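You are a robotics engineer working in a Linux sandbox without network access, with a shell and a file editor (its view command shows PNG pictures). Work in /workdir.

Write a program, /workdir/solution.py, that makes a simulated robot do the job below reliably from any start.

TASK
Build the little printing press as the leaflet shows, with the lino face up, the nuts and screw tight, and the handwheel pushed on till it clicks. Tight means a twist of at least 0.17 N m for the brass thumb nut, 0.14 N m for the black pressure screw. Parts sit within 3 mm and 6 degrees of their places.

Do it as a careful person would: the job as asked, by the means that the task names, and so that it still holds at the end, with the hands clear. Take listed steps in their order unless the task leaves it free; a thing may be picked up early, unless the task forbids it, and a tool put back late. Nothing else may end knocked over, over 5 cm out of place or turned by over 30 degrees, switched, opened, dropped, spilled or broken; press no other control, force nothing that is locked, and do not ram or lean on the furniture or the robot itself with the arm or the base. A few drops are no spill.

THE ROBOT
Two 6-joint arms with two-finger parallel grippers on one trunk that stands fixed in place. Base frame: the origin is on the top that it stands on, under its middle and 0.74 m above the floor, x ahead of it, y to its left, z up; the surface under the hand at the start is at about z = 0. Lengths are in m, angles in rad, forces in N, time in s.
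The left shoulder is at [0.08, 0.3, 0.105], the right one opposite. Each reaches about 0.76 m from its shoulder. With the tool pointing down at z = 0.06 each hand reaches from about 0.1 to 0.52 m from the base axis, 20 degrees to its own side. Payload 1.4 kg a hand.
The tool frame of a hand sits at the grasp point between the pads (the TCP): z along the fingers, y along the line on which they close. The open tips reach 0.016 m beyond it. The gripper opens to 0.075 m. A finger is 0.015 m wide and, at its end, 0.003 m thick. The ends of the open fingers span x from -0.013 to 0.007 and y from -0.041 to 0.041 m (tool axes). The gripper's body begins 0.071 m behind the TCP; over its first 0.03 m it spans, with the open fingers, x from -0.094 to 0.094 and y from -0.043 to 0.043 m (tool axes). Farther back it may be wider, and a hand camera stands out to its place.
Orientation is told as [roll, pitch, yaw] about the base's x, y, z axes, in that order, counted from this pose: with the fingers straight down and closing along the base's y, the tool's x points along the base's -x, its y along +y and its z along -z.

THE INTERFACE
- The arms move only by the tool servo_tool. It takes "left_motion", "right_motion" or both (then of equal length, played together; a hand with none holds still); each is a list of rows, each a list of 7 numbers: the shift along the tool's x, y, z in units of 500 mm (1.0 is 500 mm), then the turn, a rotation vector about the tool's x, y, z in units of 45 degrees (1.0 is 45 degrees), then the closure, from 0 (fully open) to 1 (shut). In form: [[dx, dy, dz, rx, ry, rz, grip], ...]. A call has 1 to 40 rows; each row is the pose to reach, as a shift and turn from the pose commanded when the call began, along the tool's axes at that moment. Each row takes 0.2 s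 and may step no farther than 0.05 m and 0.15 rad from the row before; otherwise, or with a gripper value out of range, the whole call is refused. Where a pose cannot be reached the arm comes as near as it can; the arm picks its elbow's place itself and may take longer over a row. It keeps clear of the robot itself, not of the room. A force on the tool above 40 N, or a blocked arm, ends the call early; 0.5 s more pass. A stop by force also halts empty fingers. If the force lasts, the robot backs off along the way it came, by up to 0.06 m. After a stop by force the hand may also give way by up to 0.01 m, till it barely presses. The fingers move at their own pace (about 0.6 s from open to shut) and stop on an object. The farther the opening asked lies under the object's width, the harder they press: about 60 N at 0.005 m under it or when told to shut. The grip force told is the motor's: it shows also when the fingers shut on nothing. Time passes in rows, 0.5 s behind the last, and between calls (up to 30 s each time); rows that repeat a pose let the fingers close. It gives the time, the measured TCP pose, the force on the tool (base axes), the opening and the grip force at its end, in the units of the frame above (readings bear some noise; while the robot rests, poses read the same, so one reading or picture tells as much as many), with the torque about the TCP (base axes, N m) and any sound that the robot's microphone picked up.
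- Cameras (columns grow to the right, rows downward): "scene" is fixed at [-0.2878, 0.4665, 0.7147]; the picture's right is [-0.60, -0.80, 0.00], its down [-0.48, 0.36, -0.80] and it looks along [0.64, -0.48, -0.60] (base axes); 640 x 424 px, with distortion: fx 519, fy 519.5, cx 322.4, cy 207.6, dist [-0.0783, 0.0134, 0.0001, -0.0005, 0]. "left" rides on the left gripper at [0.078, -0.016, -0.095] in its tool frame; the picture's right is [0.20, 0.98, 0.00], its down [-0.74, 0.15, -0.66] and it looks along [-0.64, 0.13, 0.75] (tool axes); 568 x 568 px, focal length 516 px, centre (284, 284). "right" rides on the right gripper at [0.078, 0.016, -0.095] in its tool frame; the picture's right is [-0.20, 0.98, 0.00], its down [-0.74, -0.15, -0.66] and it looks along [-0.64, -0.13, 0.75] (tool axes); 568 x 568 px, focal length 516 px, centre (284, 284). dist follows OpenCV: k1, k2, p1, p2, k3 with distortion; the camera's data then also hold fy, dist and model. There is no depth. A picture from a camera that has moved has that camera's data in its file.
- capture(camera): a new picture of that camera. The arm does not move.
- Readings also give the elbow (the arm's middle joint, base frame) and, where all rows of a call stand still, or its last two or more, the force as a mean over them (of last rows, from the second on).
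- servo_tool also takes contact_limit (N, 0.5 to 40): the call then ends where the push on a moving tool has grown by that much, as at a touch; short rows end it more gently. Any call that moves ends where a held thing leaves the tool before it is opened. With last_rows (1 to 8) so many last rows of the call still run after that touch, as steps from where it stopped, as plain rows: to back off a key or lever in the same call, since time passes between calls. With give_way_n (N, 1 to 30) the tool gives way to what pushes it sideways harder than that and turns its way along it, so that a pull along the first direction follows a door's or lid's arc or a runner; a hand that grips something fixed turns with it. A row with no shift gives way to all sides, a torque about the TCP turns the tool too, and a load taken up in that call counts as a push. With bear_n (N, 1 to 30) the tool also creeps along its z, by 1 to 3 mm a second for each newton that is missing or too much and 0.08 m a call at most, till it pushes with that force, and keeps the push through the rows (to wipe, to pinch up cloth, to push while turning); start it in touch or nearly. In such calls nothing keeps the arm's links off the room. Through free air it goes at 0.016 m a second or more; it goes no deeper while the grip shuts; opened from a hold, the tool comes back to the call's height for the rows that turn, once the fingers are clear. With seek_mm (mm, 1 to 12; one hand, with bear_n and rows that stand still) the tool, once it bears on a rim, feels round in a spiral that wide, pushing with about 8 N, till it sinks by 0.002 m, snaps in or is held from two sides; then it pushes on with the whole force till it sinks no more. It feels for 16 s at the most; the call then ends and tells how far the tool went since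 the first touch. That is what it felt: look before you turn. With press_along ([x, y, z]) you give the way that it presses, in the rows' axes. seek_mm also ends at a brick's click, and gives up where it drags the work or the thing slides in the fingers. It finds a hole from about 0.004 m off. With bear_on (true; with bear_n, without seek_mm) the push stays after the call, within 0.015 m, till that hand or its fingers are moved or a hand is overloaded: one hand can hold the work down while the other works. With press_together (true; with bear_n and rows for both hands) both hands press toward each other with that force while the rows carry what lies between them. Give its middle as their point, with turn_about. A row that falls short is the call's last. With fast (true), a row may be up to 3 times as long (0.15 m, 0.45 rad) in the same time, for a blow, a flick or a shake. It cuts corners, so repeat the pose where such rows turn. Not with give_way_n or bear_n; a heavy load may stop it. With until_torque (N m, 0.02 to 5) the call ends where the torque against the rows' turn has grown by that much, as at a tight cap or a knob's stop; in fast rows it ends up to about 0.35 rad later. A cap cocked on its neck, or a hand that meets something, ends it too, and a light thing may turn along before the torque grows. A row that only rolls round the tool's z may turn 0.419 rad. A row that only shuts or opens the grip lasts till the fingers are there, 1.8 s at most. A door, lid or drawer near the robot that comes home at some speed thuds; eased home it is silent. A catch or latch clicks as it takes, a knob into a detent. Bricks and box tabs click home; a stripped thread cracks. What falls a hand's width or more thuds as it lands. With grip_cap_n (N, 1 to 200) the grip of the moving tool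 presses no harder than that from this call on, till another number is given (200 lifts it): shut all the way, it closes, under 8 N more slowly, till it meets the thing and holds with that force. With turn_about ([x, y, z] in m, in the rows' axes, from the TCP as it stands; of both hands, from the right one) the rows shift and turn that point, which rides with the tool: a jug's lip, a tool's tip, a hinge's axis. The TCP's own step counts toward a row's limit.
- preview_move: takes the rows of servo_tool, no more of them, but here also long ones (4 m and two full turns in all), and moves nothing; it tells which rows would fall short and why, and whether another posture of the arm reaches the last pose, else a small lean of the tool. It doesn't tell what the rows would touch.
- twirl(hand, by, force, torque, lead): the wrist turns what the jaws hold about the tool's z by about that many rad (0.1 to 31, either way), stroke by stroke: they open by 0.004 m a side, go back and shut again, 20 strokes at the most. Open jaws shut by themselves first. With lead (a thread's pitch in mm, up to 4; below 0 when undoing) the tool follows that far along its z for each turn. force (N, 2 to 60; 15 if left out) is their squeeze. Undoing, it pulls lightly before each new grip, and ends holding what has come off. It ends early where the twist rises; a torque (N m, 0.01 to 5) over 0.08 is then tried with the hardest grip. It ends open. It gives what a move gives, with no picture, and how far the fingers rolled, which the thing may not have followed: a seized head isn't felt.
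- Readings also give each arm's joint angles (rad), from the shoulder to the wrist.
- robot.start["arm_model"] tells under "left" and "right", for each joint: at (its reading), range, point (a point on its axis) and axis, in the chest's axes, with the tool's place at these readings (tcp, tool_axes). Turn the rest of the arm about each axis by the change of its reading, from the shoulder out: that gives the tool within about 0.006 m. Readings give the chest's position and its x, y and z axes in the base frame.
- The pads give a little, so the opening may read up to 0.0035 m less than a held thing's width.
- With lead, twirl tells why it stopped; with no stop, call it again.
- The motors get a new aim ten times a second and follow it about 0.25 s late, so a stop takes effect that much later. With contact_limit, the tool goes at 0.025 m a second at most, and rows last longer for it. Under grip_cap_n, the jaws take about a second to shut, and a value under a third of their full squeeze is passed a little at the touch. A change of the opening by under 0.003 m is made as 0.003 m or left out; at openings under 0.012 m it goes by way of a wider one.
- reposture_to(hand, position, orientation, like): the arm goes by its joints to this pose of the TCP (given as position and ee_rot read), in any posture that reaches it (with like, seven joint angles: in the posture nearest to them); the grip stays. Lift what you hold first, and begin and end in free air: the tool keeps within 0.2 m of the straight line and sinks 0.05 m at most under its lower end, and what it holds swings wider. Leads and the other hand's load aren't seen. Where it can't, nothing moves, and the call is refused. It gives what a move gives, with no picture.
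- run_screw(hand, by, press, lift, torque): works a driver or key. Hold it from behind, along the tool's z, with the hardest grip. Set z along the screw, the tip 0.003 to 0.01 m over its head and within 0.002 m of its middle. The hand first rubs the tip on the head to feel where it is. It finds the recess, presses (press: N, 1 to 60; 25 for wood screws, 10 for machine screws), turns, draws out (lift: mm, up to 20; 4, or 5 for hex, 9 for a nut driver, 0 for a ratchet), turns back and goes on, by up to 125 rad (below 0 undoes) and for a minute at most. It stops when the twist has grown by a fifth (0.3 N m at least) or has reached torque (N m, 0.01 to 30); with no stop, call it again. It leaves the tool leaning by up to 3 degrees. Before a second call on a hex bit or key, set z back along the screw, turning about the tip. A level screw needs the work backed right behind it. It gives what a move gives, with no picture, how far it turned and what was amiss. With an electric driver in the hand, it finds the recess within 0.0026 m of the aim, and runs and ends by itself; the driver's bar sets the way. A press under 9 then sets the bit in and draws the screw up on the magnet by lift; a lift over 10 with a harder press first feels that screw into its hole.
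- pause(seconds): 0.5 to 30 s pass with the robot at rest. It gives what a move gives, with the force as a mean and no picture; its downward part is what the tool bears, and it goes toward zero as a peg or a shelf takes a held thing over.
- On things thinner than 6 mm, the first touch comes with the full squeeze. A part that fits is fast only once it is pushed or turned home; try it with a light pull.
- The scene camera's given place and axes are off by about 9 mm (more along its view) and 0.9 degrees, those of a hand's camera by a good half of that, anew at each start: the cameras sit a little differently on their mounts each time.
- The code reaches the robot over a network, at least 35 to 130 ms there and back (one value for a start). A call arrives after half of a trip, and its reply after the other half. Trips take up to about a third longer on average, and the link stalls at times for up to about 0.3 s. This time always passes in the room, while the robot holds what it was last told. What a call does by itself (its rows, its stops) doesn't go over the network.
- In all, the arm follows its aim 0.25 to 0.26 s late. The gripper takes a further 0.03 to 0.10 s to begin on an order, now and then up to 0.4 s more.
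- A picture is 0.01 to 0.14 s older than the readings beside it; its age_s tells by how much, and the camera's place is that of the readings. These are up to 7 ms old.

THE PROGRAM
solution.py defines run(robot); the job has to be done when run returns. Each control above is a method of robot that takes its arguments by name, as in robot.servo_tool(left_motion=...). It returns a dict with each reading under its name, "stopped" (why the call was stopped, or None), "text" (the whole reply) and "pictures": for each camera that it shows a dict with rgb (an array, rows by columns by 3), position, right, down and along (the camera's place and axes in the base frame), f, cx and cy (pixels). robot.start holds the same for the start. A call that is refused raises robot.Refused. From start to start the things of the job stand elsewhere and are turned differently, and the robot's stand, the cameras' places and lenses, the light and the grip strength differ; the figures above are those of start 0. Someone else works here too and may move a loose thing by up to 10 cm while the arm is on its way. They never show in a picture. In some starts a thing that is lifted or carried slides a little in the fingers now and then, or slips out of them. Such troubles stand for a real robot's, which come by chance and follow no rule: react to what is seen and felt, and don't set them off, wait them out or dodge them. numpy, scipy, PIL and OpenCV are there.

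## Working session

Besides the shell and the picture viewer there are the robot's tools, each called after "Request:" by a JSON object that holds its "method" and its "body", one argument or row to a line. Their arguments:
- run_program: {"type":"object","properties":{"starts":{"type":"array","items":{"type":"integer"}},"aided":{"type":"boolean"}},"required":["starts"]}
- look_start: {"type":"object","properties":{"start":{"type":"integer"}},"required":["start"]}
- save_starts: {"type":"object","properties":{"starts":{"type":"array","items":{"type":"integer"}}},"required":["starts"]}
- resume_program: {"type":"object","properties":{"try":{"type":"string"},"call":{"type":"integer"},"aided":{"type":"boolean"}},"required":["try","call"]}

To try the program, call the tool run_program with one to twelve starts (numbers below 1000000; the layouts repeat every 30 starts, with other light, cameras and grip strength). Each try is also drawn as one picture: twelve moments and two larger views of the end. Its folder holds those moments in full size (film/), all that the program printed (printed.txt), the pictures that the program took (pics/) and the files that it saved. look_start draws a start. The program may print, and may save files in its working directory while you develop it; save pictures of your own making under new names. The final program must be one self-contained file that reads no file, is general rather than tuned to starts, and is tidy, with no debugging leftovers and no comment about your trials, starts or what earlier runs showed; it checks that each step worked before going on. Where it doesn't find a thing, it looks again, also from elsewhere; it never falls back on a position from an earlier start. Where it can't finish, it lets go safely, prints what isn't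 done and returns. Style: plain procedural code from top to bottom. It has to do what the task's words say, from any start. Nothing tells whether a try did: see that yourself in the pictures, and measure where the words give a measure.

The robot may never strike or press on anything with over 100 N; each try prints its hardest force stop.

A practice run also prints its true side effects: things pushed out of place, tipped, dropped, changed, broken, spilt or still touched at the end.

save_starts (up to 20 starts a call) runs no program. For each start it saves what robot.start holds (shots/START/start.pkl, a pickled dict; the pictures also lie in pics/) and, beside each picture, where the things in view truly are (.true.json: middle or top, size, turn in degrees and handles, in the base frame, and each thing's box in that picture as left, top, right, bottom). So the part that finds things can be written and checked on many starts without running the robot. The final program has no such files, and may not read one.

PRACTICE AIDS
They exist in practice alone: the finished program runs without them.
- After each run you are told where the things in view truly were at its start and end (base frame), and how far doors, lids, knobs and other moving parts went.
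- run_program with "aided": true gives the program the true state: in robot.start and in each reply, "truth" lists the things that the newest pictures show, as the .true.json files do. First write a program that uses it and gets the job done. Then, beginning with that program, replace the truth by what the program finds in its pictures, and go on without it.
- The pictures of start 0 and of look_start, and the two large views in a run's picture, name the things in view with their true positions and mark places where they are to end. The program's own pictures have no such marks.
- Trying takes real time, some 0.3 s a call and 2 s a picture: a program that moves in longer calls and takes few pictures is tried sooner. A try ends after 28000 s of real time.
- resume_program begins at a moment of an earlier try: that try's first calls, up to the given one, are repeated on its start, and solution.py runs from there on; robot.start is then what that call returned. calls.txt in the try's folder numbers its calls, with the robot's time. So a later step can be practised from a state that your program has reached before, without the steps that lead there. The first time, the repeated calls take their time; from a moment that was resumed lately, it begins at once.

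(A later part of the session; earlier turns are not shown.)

```bash
cd /workdir; cat src/e_motion.py src/f_looking.py
```

```text
# ---------------------------------------------------------------- commanding the arms
# A joint trails its command by its friction (the play) and by its load (the droop).

world = Record()
PLAY = np.array([5, 8, 10, 9, 7, 7]) * 0.001
FULL_OPENING = 0.075


def other(arm):
    return world.arms[arm is world.arms[0]]


def take(reading):
    for arm in world.arms:
        arm.joints = solve(arm, read_pose(reading, arm.name))
        arm.opening = reading[arm.name + "_gripper_width"]
        if arm.held:
            arm.held.pose = tool_at(arm, arm.joints) @ invert(arm.held.grasp)
    world.reading = reading


def check_hold(arm):
    part = arm.held
    if part and arm.opening < part.width * MM * 0.75 - 2 * MM:
        arm.held = None
        forget(part)
        set_fingers(arm, FULL_OPENING / 3)
        raise Trouble("the %s slipped out of the fingers" % part.kind.name)


def send(arm, aims, **options):
    """Plays commanded postures as rows, and tells whether all of them were followed."""
    for first in range(0, len(aims), 24):
        batch = np.array(aims[first:first + 24])
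        steps = [twist(pose) for pose in invert(links(arm, arm.aim)[-1]) @ links(arm, batch)[-1]]
        rows = [[*(step[:3] / 0.5).tolist(), *(step[3:] / (PI / 4)).tolist(), float(arm.closure)] for step in steps]
        take(world.robot.servo_tool(**{arm.name + "_motion": rows}, **options))
        short = world.reading["stopped"] or any(words in world.reading["text"] for words in ("out of reach", "would meet"))
        arm.aim, arm.droop = (arm.joints, np.zeros(6)) if short else (batch[-1], arm.droop)
        check_hold(arm)
        if short:
            return False
    return True


def spaced(arm, start, end, shift, turn):
    """Postures from after start to end, so that the tool steps no farther than shift and turn."""
    tools = links(arm, np.linspace(start, end, 11))[-1]
    steps = np.array([twist(invert(a) @ b) for a, b in zip(tools, tools[1:])])
    count = int(10 * max(length(steps[:, :3]).max() / shift, length(steps[:, 3:]).max() / turn)) + 1
    return list(np.linspace(start, end, count + 1)[1:])


def line_to(arm, tool, shift=0.01, turn=0.06):
    """Postures along the straight line from the fingers to a pose."""
    here = tool_at(arm, arm.joints)
    step = twist(invert(here) @ tool)
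    count = int(max(length(step[:3]) / shift, length(step[3:]) / turn)) + 1
    return postures_for(arm, [here @ untwist(step * (k + 1) / count) for k in range(count)])


def postures_for(arm, tools):
    postures = joints_for(arm, np.array(tools))
    if not np.isfinite(postures).all():
        raise Trouble("the %s arm is too short" % arm.name)
    return postures.clip(arm.limits[:, 0] + 0.025, arm.limits[:, 1] - 0.025)


def follow(arm, postures, **options):
    """Goes through postures, with each joint's command ahead by its play."""
    aims = postures + arm.droop + PLAY * np.tanh(np.diff(np.vstack([arm.joints, postures]), axis=0) / 0.002)
    return send(arm, spaced(arm, arm.aim, aims[0], 0.045, 0.14) + list(aims[1:]), **options)


def glide(arm, tool, free=True):
    """Goes straight to a pose with a fading tremble that frees the joints from their friction. Free air tells the droop.

    Gives the shift from that pose to where the fingers end."""
    postures = line_to(arm, tool, 0.01 if free else 0.003)
    ways = PLAY * np.array(list(itertools.product((1, -1), repeat=6)))
    tips = links(arm, postures[-1] + np.vstack([ways, np.zeros(6)]))[-1][:, :3, 3]
    sizes = np.concatenate([np.full(len(postures), 2.6), np.geomspace(3.2, 0.9, 14), [0]])
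    tremble = (sizes * (-1) ** np.arange(len(sizes)))[:, None] * ways[length(tips[:-1] - tips[-1]).argmin()]
    aims = np.vstack([postures, np.tile(postures[-1], (15, 1))]) + arm.droop + tremble
    if send(arm, spaced(arm, arm.aim, aims[0], 0.045, 0.14) + list(aims[1:])) and free:
        arm.droop = arm.droop + (0.9 if len(postures) > 1 else 0.5) * (postures[-1] - arm.joints)
    return tool_at(arm, arm.joints)[:3, 3] - tool[:3, 3]


def advance(arm, tool):
    """Goes straight on to a pose in short strides, till something is in the way. Gives how far short it ends."""
    way = unit(tool[:3, 3] - tool_at(arm, arm.joints)[:3, 3])
    postures = line_to(arm, tool, 0.006)
    for stride in np.array_split(postures, (len(postures) + 3) // 4):
        follow(arm, stride)
        if (tool_at(arm, stride[-1]) - tool_at(arm, arm.joints))[:3, 3] @ way > 5 * MM:
            break
    return (tool - tool_at(arm, arm.joints))[:3, 3] @ way


def relax(arm):
    """Stops pushing, and stays."""
    send(arm, spaced(arm, arm.aim, arm.joints + arm.droop, 0.02, 0.1))


def set_fingers(arm, opening, squeeze=200):
    arm.closure = np.clip(1 - opening / FULL_OPENING, 0, 1)
    send(arm, [arm.aim] * (3 if squeeze == 200 else 5), grip_cap_n=squeeze)


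# ---------------------------------------------------------------- finding a free way

def without(things, others):
    return [thing for thing in things if not any(thing is other for other in others)]


def obstacles(apart):
    return without(world.fixtures + world.parts, [apart])


def hand_of(arm):
    return hand_shape(arm.side, 5 * round(arm.opening / 0.005))


def clearance(arm, joints, far=0.05):
    """For a stack of postures: how far arm, hand and load keep from everything else, and their lowest points."""
    middles = balls(arm, joints)
    tools = tool_at(arm, joints)
    others = np.vstack([balls(other(arm), other(arm).joints), POLE[:, :3], middles[0, :1]])
    sizes = np.concatenate([RADII, POLE[:, 3], RADII[:1]])
    room = np.minimum(body_gap(arm, middles) + 0.012, ball_gap(middles, RADII, others[:len(RADII)], RADII) - 0.008)
    points = apply_all(tools, hand_of(arm).cloud)
    if arm.held:
        load = apply_all(tools @ invert(arm.held.grasp), arm.held.shape.cloud)
        room = np.minimum(room, ball_gap(load, np.zeros(load.shape[1]), others, sizes))
        points = np.hstack([points, load])
    lowest = points[..., 2].min(1)
    radii = np.concatenate([RADII[6:len(ARM_BALLS)], np.zeros(points.shape[1])])
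    points = np.hstack([middles[:, 6:len(ARM_BALLS)], points])
    for thing in obstacles(arm.held):
        local = apply(invert(thing.pose), points)
        outside = np.maximum(thing.shape.low - local, local - thing.shape.high).max(-1) - radii
        near = outside < far
        if near.any():
            outside[near] = depth(thing.shape, local[near]) - np.broadcast_to(radii, near.shape)[near]
            room = np.minimum(room, outside.min(1))
    return np.minimum(room, far), lowest


def route(arm, goal):
    """Postures that lead to the goal, clear of everything and high over the table; none if there is no way."""
    ends = np.array([arm.joints, goal])
    room, low = clearance(arm, ends)
    places = tool_at(arm, ends)

    def free(joints):
        away = length(tool_at(arm, joints)[:, None, :3, 3] - places[:, :3, 3])
        clear, lowest = clearance(arm, joints)
        return ((clear > np.minimum(world.margin, (room - 0.002 + 0.15 * away).min(1)))
                & (lowest > np.minimum(0.07 + world.margin, (low - 0.002 + 0.4 * away).min(1))))

    nodes = [ends - lift * np.eye(6)[1] for lift in (0.1, 0.2, 0.35, 0.5, 0.7)]
    for step in (0.03, 0.06, 0.1):
        nodes += [joints_for(arm, places @ moved(-step * Z)), joints_for(arm, moved(step * Z) @ places)]
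    shares = world.chance.uniform(size=(150, 1))
    nodes.append(ends[0] + shares * (ends[1] - ends[0]) + world.chance.normal((0, -0.4, 0, 0, 0, 0), 0.35, (150, 6)))
    nodes = np.vstack(nodes)
    nodes = nodes[np.isfinite(nodes).all(1)].clip(arm.limits[:, 0] + 0.04, arm.limits[:, 1] - 0.04)
    nodes = np.vstack([ends, nodes[free(nodes)]])
    costs = length((nodes[:, None] - nodes) * [1, 1, 1, 0.7, 0.7, 0.4]) + 0.1
    checked = set()
    for _ in range(400):
        before = dijkstra(costs, indices=1, return_predecessors=True)[1]
        if before[0] < 0:
            break
        path = [0]
        while path[-1] != 1:
            path.append(before[path[-1]])
        for leg in zip(path, path[1:]):
            if leg not in checked and not free(np.array(spaced(arm, *nodes[list(leg)], 0.012, 0.06))).all():
                costs[leg] = costs[leg[::-1]] = np.inf
                break
            checked.add(leg)
        else:
            return nodes[path[1:]]
    return []


def travel(arm, goal):
    """Goes to a posture. Where the hand is hemmed in or is stopped, it rises and tries another way."""
    for attempt in range(3):
        if attempt:
            withdraw(arm, 0.05)
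        postures, arm.offset = [arm.joints], np.eye(4)
        for posture in route(arm, goal):
            postures += spaced(arm, postures[-1], posture, 0.035, 0.11)
        if len(postures) > 1 and follow(arm, np.array(postures[1:])):
            arm.droop = arm.droop + 0.5 * (goal - arm.joints)
            return
    raise Trouble("the %s arm finds no free way" % arm.name)


def park(arm):
    """Draws an arm back to its own side."""
    rest = solve(arm, moved((0.24, 0.41 * arm.side, 0.2)) @ rigid(0.55 * arm.side * Z) @ rigid(-0.3 * Y) @ TOOL_DOWN)
    if np.abs(arm.joints - rest).max() > 0.1:
        travel(arm, rest)

# ---------------------------------------------------------------- looking with the hand cameras

ORIGIN = Record(pose=HERE)
BOARD_TOP = 0.006
ERROR_SPREAD = np.array([0.04] * 6 + [0.06] * 6 + [0.003, 0.003, 0.006] + [0.008] * 3)


def make_thing(shape, pose, kind=None):
    return Record(shape=shape, pose=pose, kind=kind, swell=-MM, state="loose" if kind and kind.grips else "fixed")


def middle_of(thing):
    return apply(thing.pose, thing.shape.centre)


def scenery():
    return world.fixtures[:2] + world.parts


def anchor(thing, spread, pose=None):
    """A belief that a thing's middle is about where it is now, or at this pose. spread is in the base's axes."""
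    pose = thing.pose if pose is None else pose
    place = moved(apply(pose, thing.shape.centre))
    return tie(ORIGIN, place, thing, invert(pose) @ place, spread)


def add_screens(view, arm, joints):
    """Tells a view where the robot is in its way."""
    partner = other(arm)
    view.screens = [(fingers_shape(round(arm.opening / MM)), invert(arm.eye), 0.7 * MM),
                    (hand_of(partner), invert(view.pose) @ tool_at(partner, partner.joints), 2 * MM)]
    middles = np.vstack([balls(each, at)[:len(ARM_BALLS)] for each, at in ((arm, joints), (partner, partner.joints))])
    view.balls = np.vstack([np.c_[middles, np.tile(RADII[:len(ARM_BALLS)], 2)], POLE])
    return view


def foreseen(arm, joints):
    """The view, without its picture, that an arm would have in a posture."""
    view = Record(pose=camera_at(arm, joints), f=arm.sample.f, size=arm.sample.size, centre=arm.sample.centre)
    return add_screens(view, arm, joints)


def snap(arm):
    """Takes a picture. Its white is the colour of the grey board."""
    shot = world.robot.capture(camera=arm.name)["pictures"][arm.name]
    view = add_screens(make_view(shot, camera_at(arm, arm.joints)), arm, arm.joints)
    view.arm, view.joints = arm, arm.joints
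    if world.fixtures:
        board = world.fixtures[1]
        points = box(np.arange(-160, 125, 10), np.arange(-370, 375, 10), [1.5]) * MM
        points = points[in_sight(view, board, points, screens_of(view, scenery()))]
        if len(points) > 25:
            arm.white = np.median(look_up(view.rgb, project(view, apply(invert(view.pose) @ board.pose, points))), axis=(0, 1))
    view.white = view.white if arm.white is None else arm.white
    return view


def viewpoints(arm, targets, near, far, count=8000):
    """Random postures whose camera has a target above the fingers. Gives joints, camera poses and costs."""
    ways = unit(world.chance.normal(size=(count, 3)))
    ways[:, 2] = -np.abs(ways[:, 2])
    right = unit(np.cross(ways, world.chance.normal(size=(count, 3))))
    cameras = np.tile(HERE, (count, 1, 1))
    cameras[:, :3] = np.stack([right, np.cross(ways, right), ways, targets - ways * world.chance.uniform(near, far, (count, 1))], 2)
    cameras = cameras[(cameras[:, 2, 3] > 0.04) & (ways[:, 2] < -0.1)] @ rigid(-0.24 * X)
    joints = joints_for(arm, cameras @ invert(arm.eye))
    costs = strain(arm, joints, 0.06) + 0.15 * length(joints - arm.joints)
    return tuple(values[np.isfinite(costs)] for values in (joints, cameras, costs))


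def go_to_best(arm, joints, costs, judge):
    """Goes to the cheapest posture that has room, with what judge adds to its cost."""
    ranked = []
    for k in np.argsort(costs)[:400]:
        room, lowest = clearance(arm, joints[k:k + 1])
        if room[0] > 1.2 * world.margin and lowest[0] > 0.03 + world.margin:
            ranked.append((costs[k] + judge(joints[k]), k))
            if len(ranked) == 30:
                break
    for cost, k in sorted(ranked)[:4]:
        if np.isfinite(cost):
            try:
                return travel(arm, joints[k])
            except Trouble as trouble:
                print(trouble)
    raise Trouble("the %s arm finds no place to look from" % arm.name)


def share_in_sight(view, thing):
    whole = outline(thing.shape, apply(invert(thing.pose), view.pose[:3, 3]))[::3, :3]
    return in_sight(view, thing, whole, screens_of(view, scenery())).mean()


def look_at(arm, thing, near, far, dislike):
    """A picture of a thing. dislike rates postures by their joints and the ways from the thing to the camera."""
    joints, cameras, costs = viewpoints(arm, middle_of(thing), near, far)
    ways = cameras[:, :3, 3] - middle_of(thing)
    costs += dislike(joints, unit(ways)) + 5 * length(ways)
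    go_to_best(arm, joints, costs, lambda posture: 5 * (1 - share_in_sight(foreseen(arm, posture), thing)))
    return snap(arm)


def shaken(shape, poses, count, spread):
    """Each pose, and count more that stray from it by about spread."""
    strays = world.chance.normal(size=(count, 6)) * spread * np.repeat([MM, PI / 180], 3)
    return np.array([moved(stray[:3]) @ turned_about(apply(pose, shape.centre), stray[3:]) @ pose
                     for pose in poses for stray in np.vstack([np.zeros(6), strays])])


def best_fit(view, thing, poses, spread):
    """Leaves a thing at the pose near these that fits a picture best. Gives its score and its share in sight."""
    fits = []
    starts = slide(view, thing.shape, shaken(thing.shape, poses, 12, np.minimum(spread, 5) * 0.7), 22, 1)
    for thing.pose in [pose for _, pose in starts[:3]] + [poses[0]]:
        belief = anchor(thing, spread)
        widest = np.clip(thing.shape.radius / length(middle_of(thing) - view.pose[:3, 3]) * 15, 2.5, 6)
        for _ in range(4):
            before = thing.pose
            adjust([thing], [(view, thing)], [belief], scenery(), np.geomspace(widest, 1, 8))
            if length(apply(thing.pose, thing.shape.corners) - apply(before, thing.shape.corners)).max() < 2 * MM:
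                break
        score, share = fit_score(view, thing, scenery())
        fits.append((score + 0.3 * tint_score(view, thing, scenery()), score, share, thing.pose))
        if fits[-1][0] > 1.17:
            break
    _, score, share, thing.pose = max(fits, key=lambda fit: fit[0])
    return score, share


# ---------------------------------------------------------------- calibration

def find_fingers(arm, views):
    """Finds where the camera sits on the hand, from the outline of the open fingers."""
    shape = Record(**vars(fingers_shape(round(FULL_OPENING / MM))))
    keep = (shape.edges[:, 2] > -0.038) & (np.abs(shape.edges[:, 5]) + (shape.edges[:, 2] > 0.0155) > 0.3)
    shape.edges, shape.sharp = shape.edges[keep], shape.sharp[keep]
    fingers = make_thing(shape, invert(arm.lens))
    belief = tie(ORIGIN, fingers.pose @ arm.lens, fingers, arm.lens, (4, 4, 6, 0.35, 0.35, 0.35))
    views = [Record(**{**vars(view), "pose": HERE, "screens": [], "balls": POLE[:0]}) for view in views]
    points, _, normals = edge_pixels(views[0], fingers.pose, seen_edges(views[0], fingers, []))
    shifts = box(np.arange(-12, 12.1, 0.75), np.arange(-12, 12.1, 0.75), np.arange(-15, 15.1, 1.5)) * MM
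    pixels, scores = project(views[0], points + shifts[:, None]), 0
    for view in views[:3]:
        slopes = np.dstack(np.gradient(cv2.GaussianBlur(view.image.mean(2), (0, 0), 1.7))[::-1])
        scores += np.abs(np.sum(look_up(slopes, pixels) * normals, axis=2)).clip(0, 3).mean(1)
    fingers.pose = moved(shifts[scores.argmax()]) @ fingers.pose
    adjust([fingers], [(view, fingers) for view in views], [belief], [], (4, 3, 2, 2, 1.5, 1, 1, 1))
    arm.eye = invert(fingers.pose)


def fit_arms():
    """Fits both arms' errors to all sightings of the frame, and the frame's place, too, till parts are placed by it."""
    def misses(values):
        frame = world.frame.pose @ untwist(values[36:])
        rows = [values[:36] / np.tile(ERROR_SPREAD, 2), frame[2, :2] / 0.002, [(frame[2, 3] - BOARD_TOP) / 0.002]]
        rows.append(values[36:] * 1e5 * bool(world.parts))
        for arm, errors in zip(world.arms, (values[:18], values[18:36])):
            if arm.sightings:
                joints, frames, weights = map(np.array, zip(*arm.sightings))
                off = frames @ invert(frame) @ camera_at(arm, joints, errors)
                off = np.c_[off[:, :3, 3], (off[:, (2, 0, 1), (1, 2, 0)] - off[:, (1, 2, 0), (2, 0, 1)]) / 2]
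                rows.append(np.einsum("nij,nj->ni", weights, off).ravel())
        return np.concatenate(rows)

    start = np.concatenate([arm.errors for arm in world.arms] + [np.zeros(6)])
    values = least_squares(misses, start, loss="soft_l1", f_scale=2, x_scale=0.01, max_nfev=15).x
    world.arms[0].errors, world.arms[1].errors = values[:18], values[18:36]
    for thing in world.fixtures:
        thing.pose = thing.pose @ untwist(values[36:])


def note_sighting(view):
    """Uses a view that stands rightly to the frame to calibrate the arm."""
    loose = tie(ORIGIN, view.pose, view, HERE, (20, 20, 20, 5, 5, 5))
    pose, covariance = view.pose, adjust([view], [(view, world.frame)], [loose], scenery(), (1,))
    covariance, view.pose = 9 * covariance + np.diag([MM] * 3 + [0.004] * 3) ** 2, pose
    view.arm.sightings.append((view.joints, invert(view.pose) @ world.frame.pose, invert(np.linalg.cholesky(covariance))))
    fit_arms()


def sight_frame(view):
    """Finds the frame near its known place in a picture, and calibrates with it."""
    frame, known = world.frame, world.frame.pose
    poses = shaken(frame.shape, [known], 40, np.repeat([10, 4], 3) / np.sqrt(1 + len(view.arm.sightings)))
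    score, share = best_fit(view, frame, [pose for _, pose in slide(view, frame.shape, poses, 80)[:4]], (30, 30, 30, 6, 6, 6))
    found, frame.pose = frame.pose, known
    if score > 0.73 and share > 0.4:
        view.pose = known @ invert(found) @ view.pose
        note_sighting(view)
    return score, share


def find_frame():
    """Looks over the table between the arms till the frame shows."""
    kind = make_kind("frame", frame_shape(), "green", [Z], [])
    for attempt in range(10):
        arm = world.arms[attempt % 2]
        park(other(arm))
        target = np.array([0.35, 0, 0.05]) + world.chance.normal(0, (0.03, 0.1, 0)) * (attempt > 1)
        joints, cameras, costs = viewpoints(arm, target, 0.36, 0.44)
        costs += 10 * length(cameras[:, :3, 3] - (0.2, 0.2 * arm.side, 0.36))
        go_to_best(arm, joints, costs, lambda posture: 0)
        view = snap(arm)
        found = search(view, kind, BOARD_TOP, lambda place: length(place - target) < 0.35)
        world.frame = make_thing(kind.shape, HERE, kind)
        if found and best_fit(view, world.frame, [pose for _, pose in found[:8]], (30, 30, 30, 8, 8, 8))[0] > 0.73:
            pose = world.frame.pose if world.frame.pose[0, 0] > 0 else world.frame.pose @ rigid(PI * Z)
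            world.fixtures = [world.frame, make_thing(board_shape(), pose), make_thing(surroundings_shape(), pose)]
            world.frame.pose = pose
            return note_sighting(view)
    raise Trouble("the press frame was not found")


def calibrate(arm):
    """Looks at the frame from postures that differ as much as they can."""
    park(other(arm))
    views = [arm.sample]

    def sameness(joints, ways):
        earlier = np.array([sighting[0] for sighting in arm.sightings] + [arm.joints])
        return 2 * np.exp(-length(joints[:, None] - earlier).min(1)) + 10 * np.maximum(0.4 - ways[:, 2], 0)

    while len(arm.sightings) < 7:
        if len(views) > 16:
            raise Trouble("the %s camera does not make out the frame" % arm.name)
        views.append(look_at(arm, world.frame, 0.33 if len(arm.sightings) < 3 else 0.25, 0.4, sameness))
        sight_frame(views[-1])
    find_fingers(arm, views)
```

```bash
cd /workdir; cat src/g_finding.py src/h_planning.py
```

```text
# ---------------------------------------------------------------- finding the parts

CELLS = box(np.arange(0, 600, 20), np.arange(-620, 621, 20), [20]) * MM


def promise(places):
    """How likely a part lies at these places: most of all on the board, and between it and the robot."""
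    board, surroundings = world.fixtures[1:]
    local = apply(invert(board.pose), places)
    beyond = np.maximum(np.abs(local[:, :2] - (-0.07, 0)) - (0.24, 0.41), 0)
    taken = (depth(surroundings.shape, local) < 0) | (np.abs(local[:, :2]) < (0.08, 0.05)).all(1)
    for base in [POLE[0]] + [arm.base for arm in world.arms]:
        taken |= length(places[:, :2] - base[:2]) < 0.06
    return np.exp(-length(beyond) / 0.02) * ~taken


def cells_in_sight(view):
    """The table's cells that a view shows well, with the room round them."""
    near = (length(CELLS - view.pose[:3, 3]) < 0.45) & (unit(view.pose[:3, 3] - CELLS)[:, 2] > 0.5)
    near[near] = in_sight(view, ORIGIN, CELLS[near], screens_of(view, [world.frame]))
    return cv2.erode(near.reshape(30, -1).astype(np.uint8), np.ones((3, 3))).ravel() > 0


def survey_view():
    """A picture of as much as possible of the table that still needs a look."""
    choices = []
    for arm in world.arms:
        targets = CELLS[world.chance.choice(len(CELLS), 4000, p=world.unseen / world.unseen.sum())]
        joints, cameras, costs = viewpoints(arm, targets, 0.27, 0.36, len(targets))
        pixels = project(arm.sample, apply_all(invert(cameras), CELLS))
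        ways = cameras[:, None, :3, 3] - CELLS
        shown = (np.abs(pixels - (284, 130)) < (240, 100)).all(2) & (length(ways) < 0.43) & (unit(ways)[..., 2] > 0.55)
        choices.append((arm, joints, costs, shown @ world.unseen * (1 + 0.5 * (arm is world.looker))))
    arm, joints, costs, worth = max(choices, key=lambda choice: choice[3].max(initial=0))
    world.looker, weights = arm, world.unseen * 15 / worth.max()
    park(other(arm))
    ranks = (costs - worth * 15 / worth.max()).argsort().argsort()
    go_to_best(arm, joints, ranks * 0.002, lambda posture: -weights @ cells_in_sight(foreseen(arm, posture)))
    view = snap(arm)
    world.unseen *= np.where(cells_in_sight(view), 0.1, 1)
    world.unseen *= 1 - 0.3 * np.exp(-(length(np.cross(unit(CELLS - view.pose[:3, 3]), view.pose[:3, 2])) / 0.4) ** 2)
    return view


def map_ground():
    """Notes the highest and the lowest level that a loose part can rest on, all over the table."""
    world.ground = widened(height_map(world.fixtures[:2] + [part for part in world.parts if part.state == "fitted"]), 5)
    world.floor = -widened(-height_map(world.fixtures[1:2]), 5)


def credit(view, part, score, share):
    """How much a sighting of a loose part is worth: nothing where it cannot be one."""
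    points = apply(part.pose, part.shape.hull_points)
    tint = tint_score(view, part, scenery())
    if score < 0.68 or share < 0.55 or tint < 0.5 or points[:, 2].min() < -0.012:
        return 0
    if any(gap(thing.shape, thing.pose, part.shape, part.pose) < -0.005 for thing in world.fixtures[::2]):
        return 0
    floating = max(0, headroom(world.ground, points) - 0.005, -headroom(world.floor, points) - 0.003)
    misses = sum(kind is part.kind and length(place - middle_of(part)) < 0.015 for kind, place in world.mistakes)
    return max(0, score + 0.3 * tint + 0.15 * share + 0.06 * np.log2(part.shape.radius / 0.02) - 20 * floating - 0.05 * misses)


def note_part(part):
    """Lists a newly seen part, unless something better is known in its place or enough of its kind are."""
    rivals = [rival for rival in world.parts if rival.state != "held" and (
        length(middle_of(rival) - middle_of(part)) < 0.015 or gap(rival.shape, rival.pose, part.shape, part.pose) < -0.004)]
    if sum(known.kind is part.kind for known in without(world.parts, rivals)) == sum(step.name == part.kind.name for step in STEPS):
        rivals += loose_parts(part.kind)[-1:] or [world.frame]
    if all(rival.state == "loose" and rival.credit < part.credit for rival in rivals):
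        world.parts = without(world.parts, rivals) + [part]


def spot_parts(view, kinds):
    """Searches a picture for parts of these kinds."""
    eye = view.pose[:3, 3]
    for kind in kinds:
        found = search(view, kind, BOARD_TOP + 0.003, lambda place: length(place - eye) < 0.5 and abs(place[1]) < 0.65)
        found, tried = [(apply(pose, kind.shape.centre), pose) for score, pose in found if score > 0.58], []
        for place, _ in found:
            if len(tried) < 4 and all(length(place - earlier) > 0.03 for earlier in tried):
                tried.append(place)
                part = make_thing(kind.shape, HERE, kind)
                known, world.parts = world.parts, [rival for rival in world.parts if rival.state != "loose"]
                fit = best_fit(view, part, [pose for near, pose in found if length(near - place) < 0.02][:3], (20, 20, 5, 8, 8, 20))
                part.credit, world.parts = credit(view, part, *fit), known
                if part.credit > 1.1:
                    note_part(part)


def loose_parts(kind):
    return sorted((part for part in world.parts if part.kind is kind and part.state == "loose"), key=lambda part: -part.credit)


def survey():
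    """Looks over the table till it is covered, so that no part is in the way unseen."""
    for _ in range(24):
        if world.unseen.sum() < 0.1 * promise(CELLS).sum():
            return
        spot_parts(survey_view(), world.kinds.values())


def forget(part):
    """Takes a part off the list, and asks for a new look round the place where it was."""
    world.parts, part.state = without(world.parts, [part]), "lost"
    near = np.exp(-(length(CELLS[:, :2] - middle_of(part)[:2]) / 0.12) ** 4)
    world.unseen = np.maximum(world.unseen, 3 * near * (promise(CELLS) > 0))


def examine(view, part):
    """Fits a loose part anew on a close picture, whichever way up it lies. Tells whether it is there."""
    kind, guess = part.kind, part.pose
    height = apply(guess, kind.shape.corners)[:, 2].min()
    rests = [moved((*middle_of(part)[:2], height)) @ rest_poses(kind, [up]) for up in kind.ups]
    fits = []
    for groups in ([guess[None]] + rests, [shaken(kind.shape, poses, 12, np.array([0, 0, 0, 15, 15, 4])) for poses in rests]):
        for poses in groups:
            starts = [pose for _, pose in slide(view, kind.shape, poses, 60)[:3]] if len(poses) > 1 or kind.round else [guess]
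            worth = credit(view, part, *best_fit(view, part, starts, (20, 20, 5, 10, 10, 20)))
            fits.append((worth + 0.1 * np.log(1 + len(seen_edges(view, part, []))) * (worth > 0), worth, part.pose))
        _, part.credit, pose = max(fits, key=lambda fit: fit[0])
        if part.credit > 1.3:
            break
    part.pose = pose if part.credit else guess
    return part.credit > 0


def inspect(part):
    """Takes a close look at a loose part, and another from elsewhere if it does not show."""
    place, tried = middle_of(part), [np.zeros(3)]
    arms = sorted(world.arms, key=lambda arm: abs(length(place - arm.base) - 0.3))
    for arm in (arms[0], arms[0], arms[1]):
        park(other(arm))
        try:
            view = look_at(arm, part, 0.16 + part.shape.radius, 0.22 + part.shape.radius,
                           lambda joints, ways: 8 * (ways[:, 2] - 0.8) ** 2 + 2 * (ways @ np.array(tried).T).max(1))
        except Trouble as trouble:
            print(trouble)
            continue
        tried.append(unit(view.pose[:3, 3] - place))
        if examine(view, part) and part.credit > 1.2:
            return True
        if len(tried) > 2:
            break
    return False


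def find(kind):
    """A loose part of this kind, seen from close by."""
    for _ in range(16):
        candidates = loose_parts(kind)
        if not candidates:
            world.unseen = world.unseen + 0.01 * promise(CELLS)
            spot_parts(survey_view(), world.kinds.values())
        elif inspect(candidates[0]):
            return candidates[0]
        else:
            world.mistakes.append((kind, middle_of(candidates[0])))
            forget(candidates[0])
    raise Trouble("no %s was found" % kind.name)

# ---------------------------------------------------------------- choosing grasps
# The hand comes and goes straight from above, so a map of heights tells where it has room.

MAP_CORNER, MAP_SIZE = np.array([-0.2, -0.9]), np.array([1000, 1800])
HOVER = 0.045


def height_map(things):
    """The top of the highest thing over each square millimetre."""
    heights = np.zeros(MAP_SIZE, np.float32)
    for thing in things:
        for solid, planes in zip(thing.shape.solids, np.split(thing.shape.planes, thing.shape.first[1:])):
            corners = (apply(thing.pose, solid)[:, :2] - MAP_CORNER) / MM
            low, high = (np.clip(end, 0, MAP_SIZE).astype(int) for end in (corners.min(0), corners.max(0) + 2))
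            patch = np.s_[low[0]:high[0], low[1]:high[1]]
            normals = planes[:, :3] @ thing.pose[:3, :3].T
            rise = np.where(np.abs(normals[:, 2]) < 1e-6, 1e-6, normals[:, 2])
            cells = np.moveaxis(np.mgrid[patch], 0, 2) * MM + MAP_CORNER
            levels = (normals @ thing.pose[:3, 3] - planes[:, 3] - cells @ normals[:, :2].T) / rise
            top = levels[..., rise > 0].min(2)
            heights[patch] = np.maximum(heights[patch], top * (top > levels[..., rise < 0].max(2)))
    return heights


def widened(heights, radius):
    return cv2.dilate(heights, cv2.getStructuringElement(cv2.MORPH_ELLIPSE, (2 * radius + 1,) * 2))


def headroom(heights, points):
    """How far the lowest of some points is above the map."""
    cells = ((points[..., :2] - MAP_CORNER) / MM + 0.5).astype(int).clip(0, MAP_SIZE - 1)
    return (points[..., 2] - heights[cells[..., 0], cells[..., 1]]).min(-1)


def maps_around(part, tight, roomy, resting=False):
    """Maps of all but a part, widened by the room that the hand needs and by the room that it likes."""
    heights = height_map(obstacles(part))
    sink = headroom(heights, apply(part.pose, part.shape.hull_points)) if resting else 0
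    heights += np.clip(sink, -0.006, 0.005) * (sink < 0.005)
    return widened(heights, tight), widened(heights, roomy)


def reach_costs(arm, tools, shifts):
    """The strain of the worst posture that the tools have at these shifts."""
    costs = np.zeros(tools.shape[:-2])
    for shift in shifts:
        open_ = np.isfinite(costs)
        costs[open_] = np.maximum(costs[open_], strain(arm, joints_for(arm, moved(shift) @ tools[open_]), 0.02 if arm.held else 0.06))
    return costs


def way_out(tool):
    """The steepest way up along the faces that the fingers close on."""
    return unit(Z - tool[2, 1] * tool[:3, 1])


def grasp_costs(arm, kind, grasps, pose, maps, shifts, drop=0, releasing=False):
    """For each twin and grasp on a part at a pose: a cost, and how far above the pose the hand has to stop."""
    tools = (pose @ kind.twins)[:, None] @ grasps.poses
    slants, stops = np.abs(tools[..., :3, 1] @ unit(shifts[0])), np.zeros(tools.shape[:2])
    costs = np.where((tools[..., 2, 2] < 0.2) & (slants < (0.2 if releasing else 0.6)), 0.4 * (1 + tools[..., 2, 2]) + 2 * slants, np.inf)
    costs[np.isfinite(costs)] += reach_costs(arm, tools[np.isfinite(costs)], shifts)
    for failure in world.failures:
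        costs += 2 * np.exp(-np.sum(((tools - failure) / [0.7, 0.7, 0.7, 0.03]) ** 2, axis=(2, 3)))
    for t, g in zip(*np.nonzero(np.isfinite(costs))):
        opening = min(grasps.widths[g] + 7, 75) if releasing else grasps.openings[g]
        points = apply(tools[t, g].astype(np.float32), hand_points(arm.side, int(grasps.widths[g]), int(opening)))
        if slants[t, g] > 0.1:
            points = np.vstack([points, points + 0.02 * way_out(tools[t, g])])
        stops[t, g] = max(0, MM - headroom(maps[0], points))
        squeeze = np.clip(2 * MM - stops[t, g] - headroom(maps[1], points), 0, 0.008)
        costs[t, g] += np.inf if stops[t, g] > drop else 80 * stops[t, g] + 150 * squeeze
    return costs, stops


def grasps_of(kind):
    """The grasps on a kind in which the pads have enough to hold and the rest of the hand keeps off."""
    if kind.grasps is None:
        pad = box(np.arange(-12, 6.5), [0], np.arange(-8, 16)) * MM
        pad = pad[depth(fingers_shape(0), pad + MM * Y) < 0]
        rows = []
        for closing, width, middles in kind.grips:
            for middle, turn, reach, sign in itertools.product(middles, np.arange(0, 360, 7.5), (13, 9, 2), (1, -1)[:2 - kind.round]):
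                ahead = rigid(closing * np.radians(turn))[:3, :3] @ np.roll(closing, 1)
                pose = from_axes(np.cross(sign * closing, ahead), sign * closing, ahead, np.multiply(middle, MM)) @ moved((MM, 0, -reach * MM))
                area = min((depth(kind.shape, apply(pose, pad + side * (width / 2 - 1) * MM * Y)) < 0).sum() for side in (1, -1))
                lever = length(np.multiply(middle, MM) - kind.shape.centre)
                if area > 24 and gap(hand_shape(1, width + 7), pose, kind.shape, HERE) > 1.5 * MM:
                    cost = 40 / area + 100 * lever * (1 + kind.weight) / np.sqrt(area) + 0.3 * (reach > 9) + 0.6 * (width < 12)
                    rows.append((pose, width, min(75, np.ptp(kind.shape.corners @ closing) / MM + 12), cost))
        kind.grasps = Record(**dict(zip(("poses", "widths", "openings", "costs"), map(np.array, zip(*rows)))))
    return kind.grasps


def base_of(step):
    return next((part for part in world.parts if part.state == "fitted" and part.kind.name == step.base), world.frame)


def base_pose(step):
    """The frame's pose as the part that a step builds on has it."""
    base = base_of(step)
    return base.pose if base is world.frame else base.pose @ invert(base.step.seat)


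def way_of(step):
    return world.frame.pose[:3, :3] @ step.way


def seat_costs(arm, kind, grasps, step, maps):
    """For each twin and grasp: the cost of setting a part in, and how far above its seat it is let go."""
    shifts = [way_of(step) * (step.gates[0] + 0.005), np.zeros(3)]
    return grasp_costs(arm, kind, grasps, base_pose(step) @ step.entry, maps, shifts, step.drop, True)


def free_spots(part, count):
    """Places on the board with room round them, spread over what the arms reach."""
    taken = height_map(obstacles(part)) > BOARD_TOP + 0.004
    room = cv2.distanceTransform((~taken).astype(np.uint8), cv2.DIST_L2, 3) * MM
    inset = part.shape.radius / MM
    spots = apply(world.fixtures[1].pose, box(np.arange(inset - 165, 100, 10), np.arange(-300, 301, 10), [0]) * MM)
    cells = ((spots[:, :2] - MAP_CORNER) / MM).astype(int)
    space = np.minimum(room[cells[:, 0], cells[:, 1]] - part.shape.radius, length(spots[:, :2] - middle_of(world.frame)[:2]) - 0.11)
    chosen = []
    for aim in np.linspace(-0.15, 0.2, count):
        worth = space.clip(None, 0.04) - 0.15 * length(spots[:, :2] - (0.25, aim)) - (space < 0.012)
        chosen.append(spots[worth.argmax()])
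    return np.unique(chosen, axis=0)


def table_costs(arm, kind, grasps, poses):
    """For each pose on the open table and each grasp: a rough cost of the best twin."""
    costs = np.full((len(poses), len(kind.twins), len(grasps.poses)), np.inf)
    corners = np.array([hand_shape(arm.side, int(opening)).corners for opening in grasps.openings])
    for k, pose in enumerate(poses):
        tools = (pose @ kind.twins)[:, None] @ grasps.poses
        lowest = np.einsum("tgd,gnd->tgn", tools[..., 2, :3], corners).min(2) + tools[..., 2, 3]
        fine = (tools[..., 2, 2] < -0.2) & (np.abs(tools[..., 2, 1]) < 0.2) & (lowest > BOARD_TOP + 0.5 * MM)
        costs[k][fine] = reach_costs(arm, tools[fine], [HOVER * Z, 0 * Z]) + 0.8 * (1 + tools[fine][:, 2, 2])
    return costs.min(1)


def table_poses(part):
    """Steady poses in which a part can be put down."""
    kind = part.kind
    ups = {"screw": [X], "nut": [Z, -Z, X], "handwheel": [Y, -Y]}.get(kind.name, kind.ups)
    return np.array([moved(spot) @ pose for spot in free_spots(part, 3) for pose in rest_poses(kind, ups, 30)])


def regrasp_costs(part, picks, seats, toll):
    """Poses to put a part down in, and for each of them, each arm and each grasp the cost of going on that way."""
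    kind, grasps = part.kind, grasps_of(part.kind)
    poses, maps = table_poses(part), maps_around(part, 2, 8)
    table = np.stack([table_costs(arm, kind, grasps, poses) for arm in world.arms], axis=1)
    checked = set()
    while True:
        onward = seats
        for _ in range(4):
            values = (table + grasps.costs + onward).min((1, 2)) + toll
            through = table + values[:, None, None]
            onward = np.minimum(seats, through.min(0))
        first = (through + picks).min((1, 2)).argmin()
        second = (through + table[first] + grasps.costs).min((1, 2)).argmin()
        if {first, second} <= checked or len(checked) > 24:
            return poses, through
        for k in {first, second} - checked:
            checked.add(k)
            table[k] = [grasp_costs(arm, kind, grasps, poses[k], maps, [HOVER * Z, 0 * Z], MM)[0].min(0) for arm in world.arms]


def plan(part, step, toll):
    """The arm and grasp to take a part with, and the poses to put it down in, best first, if it cannot go straight in.

    toll is the cost of putting it down and taking it anew."""
    kind, grasps = part.kind, grasps_of(part.kind)
    near, far = maps_around(part, 2, 8, True), maps_around(part, 2, 4)
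    picks, stops = np.swapaxes([grasp_costs(arm, kind, grasps, part.pose, near, [HOVER * Z, 0 * Z], 3 * MM) for arm in world.arms], 0, 1)
    picks += grasps.costs + 400 * stops
    onward = seats = np.array([seat_costs(arm, kind, grasps, step, far)[0].min(0) for arm in world.arms])
    if not (picks.min(1) + seats).min() < (seats + grasps.costs).min() + toll + 1:
        poses, through = regrasp_costs(part, picks.min(1), seats, toll)
        onward = np.minimum(seats, through.min(0))
    totals = picks + onward[:, None]
    if not np.isfinite(totals.min()):
        raise Trouble("there is no way to take the %s to its place" % kind.name)
    a, t, g = np.unravel_index(totals.argmin(), totals.shape)
    pose = invert(part.pose) @ moved(stops[a, t, g] * Z) @ part.pose @ kind.twins[t] @ grasps.poses[g]
    grasp = Record(pose=pose, width=grasps.widths[g], opening=grasps.openings[g], cost=totals.min())
    if onward[a, g] == seats[a, g]:
        return world.arms[a], grasp, []
    return world.arms[a], grasp, [poses[k] for k in np.argsort(through[:, a, g])[:12] if np.isfinite(through[k, a, g])]
```

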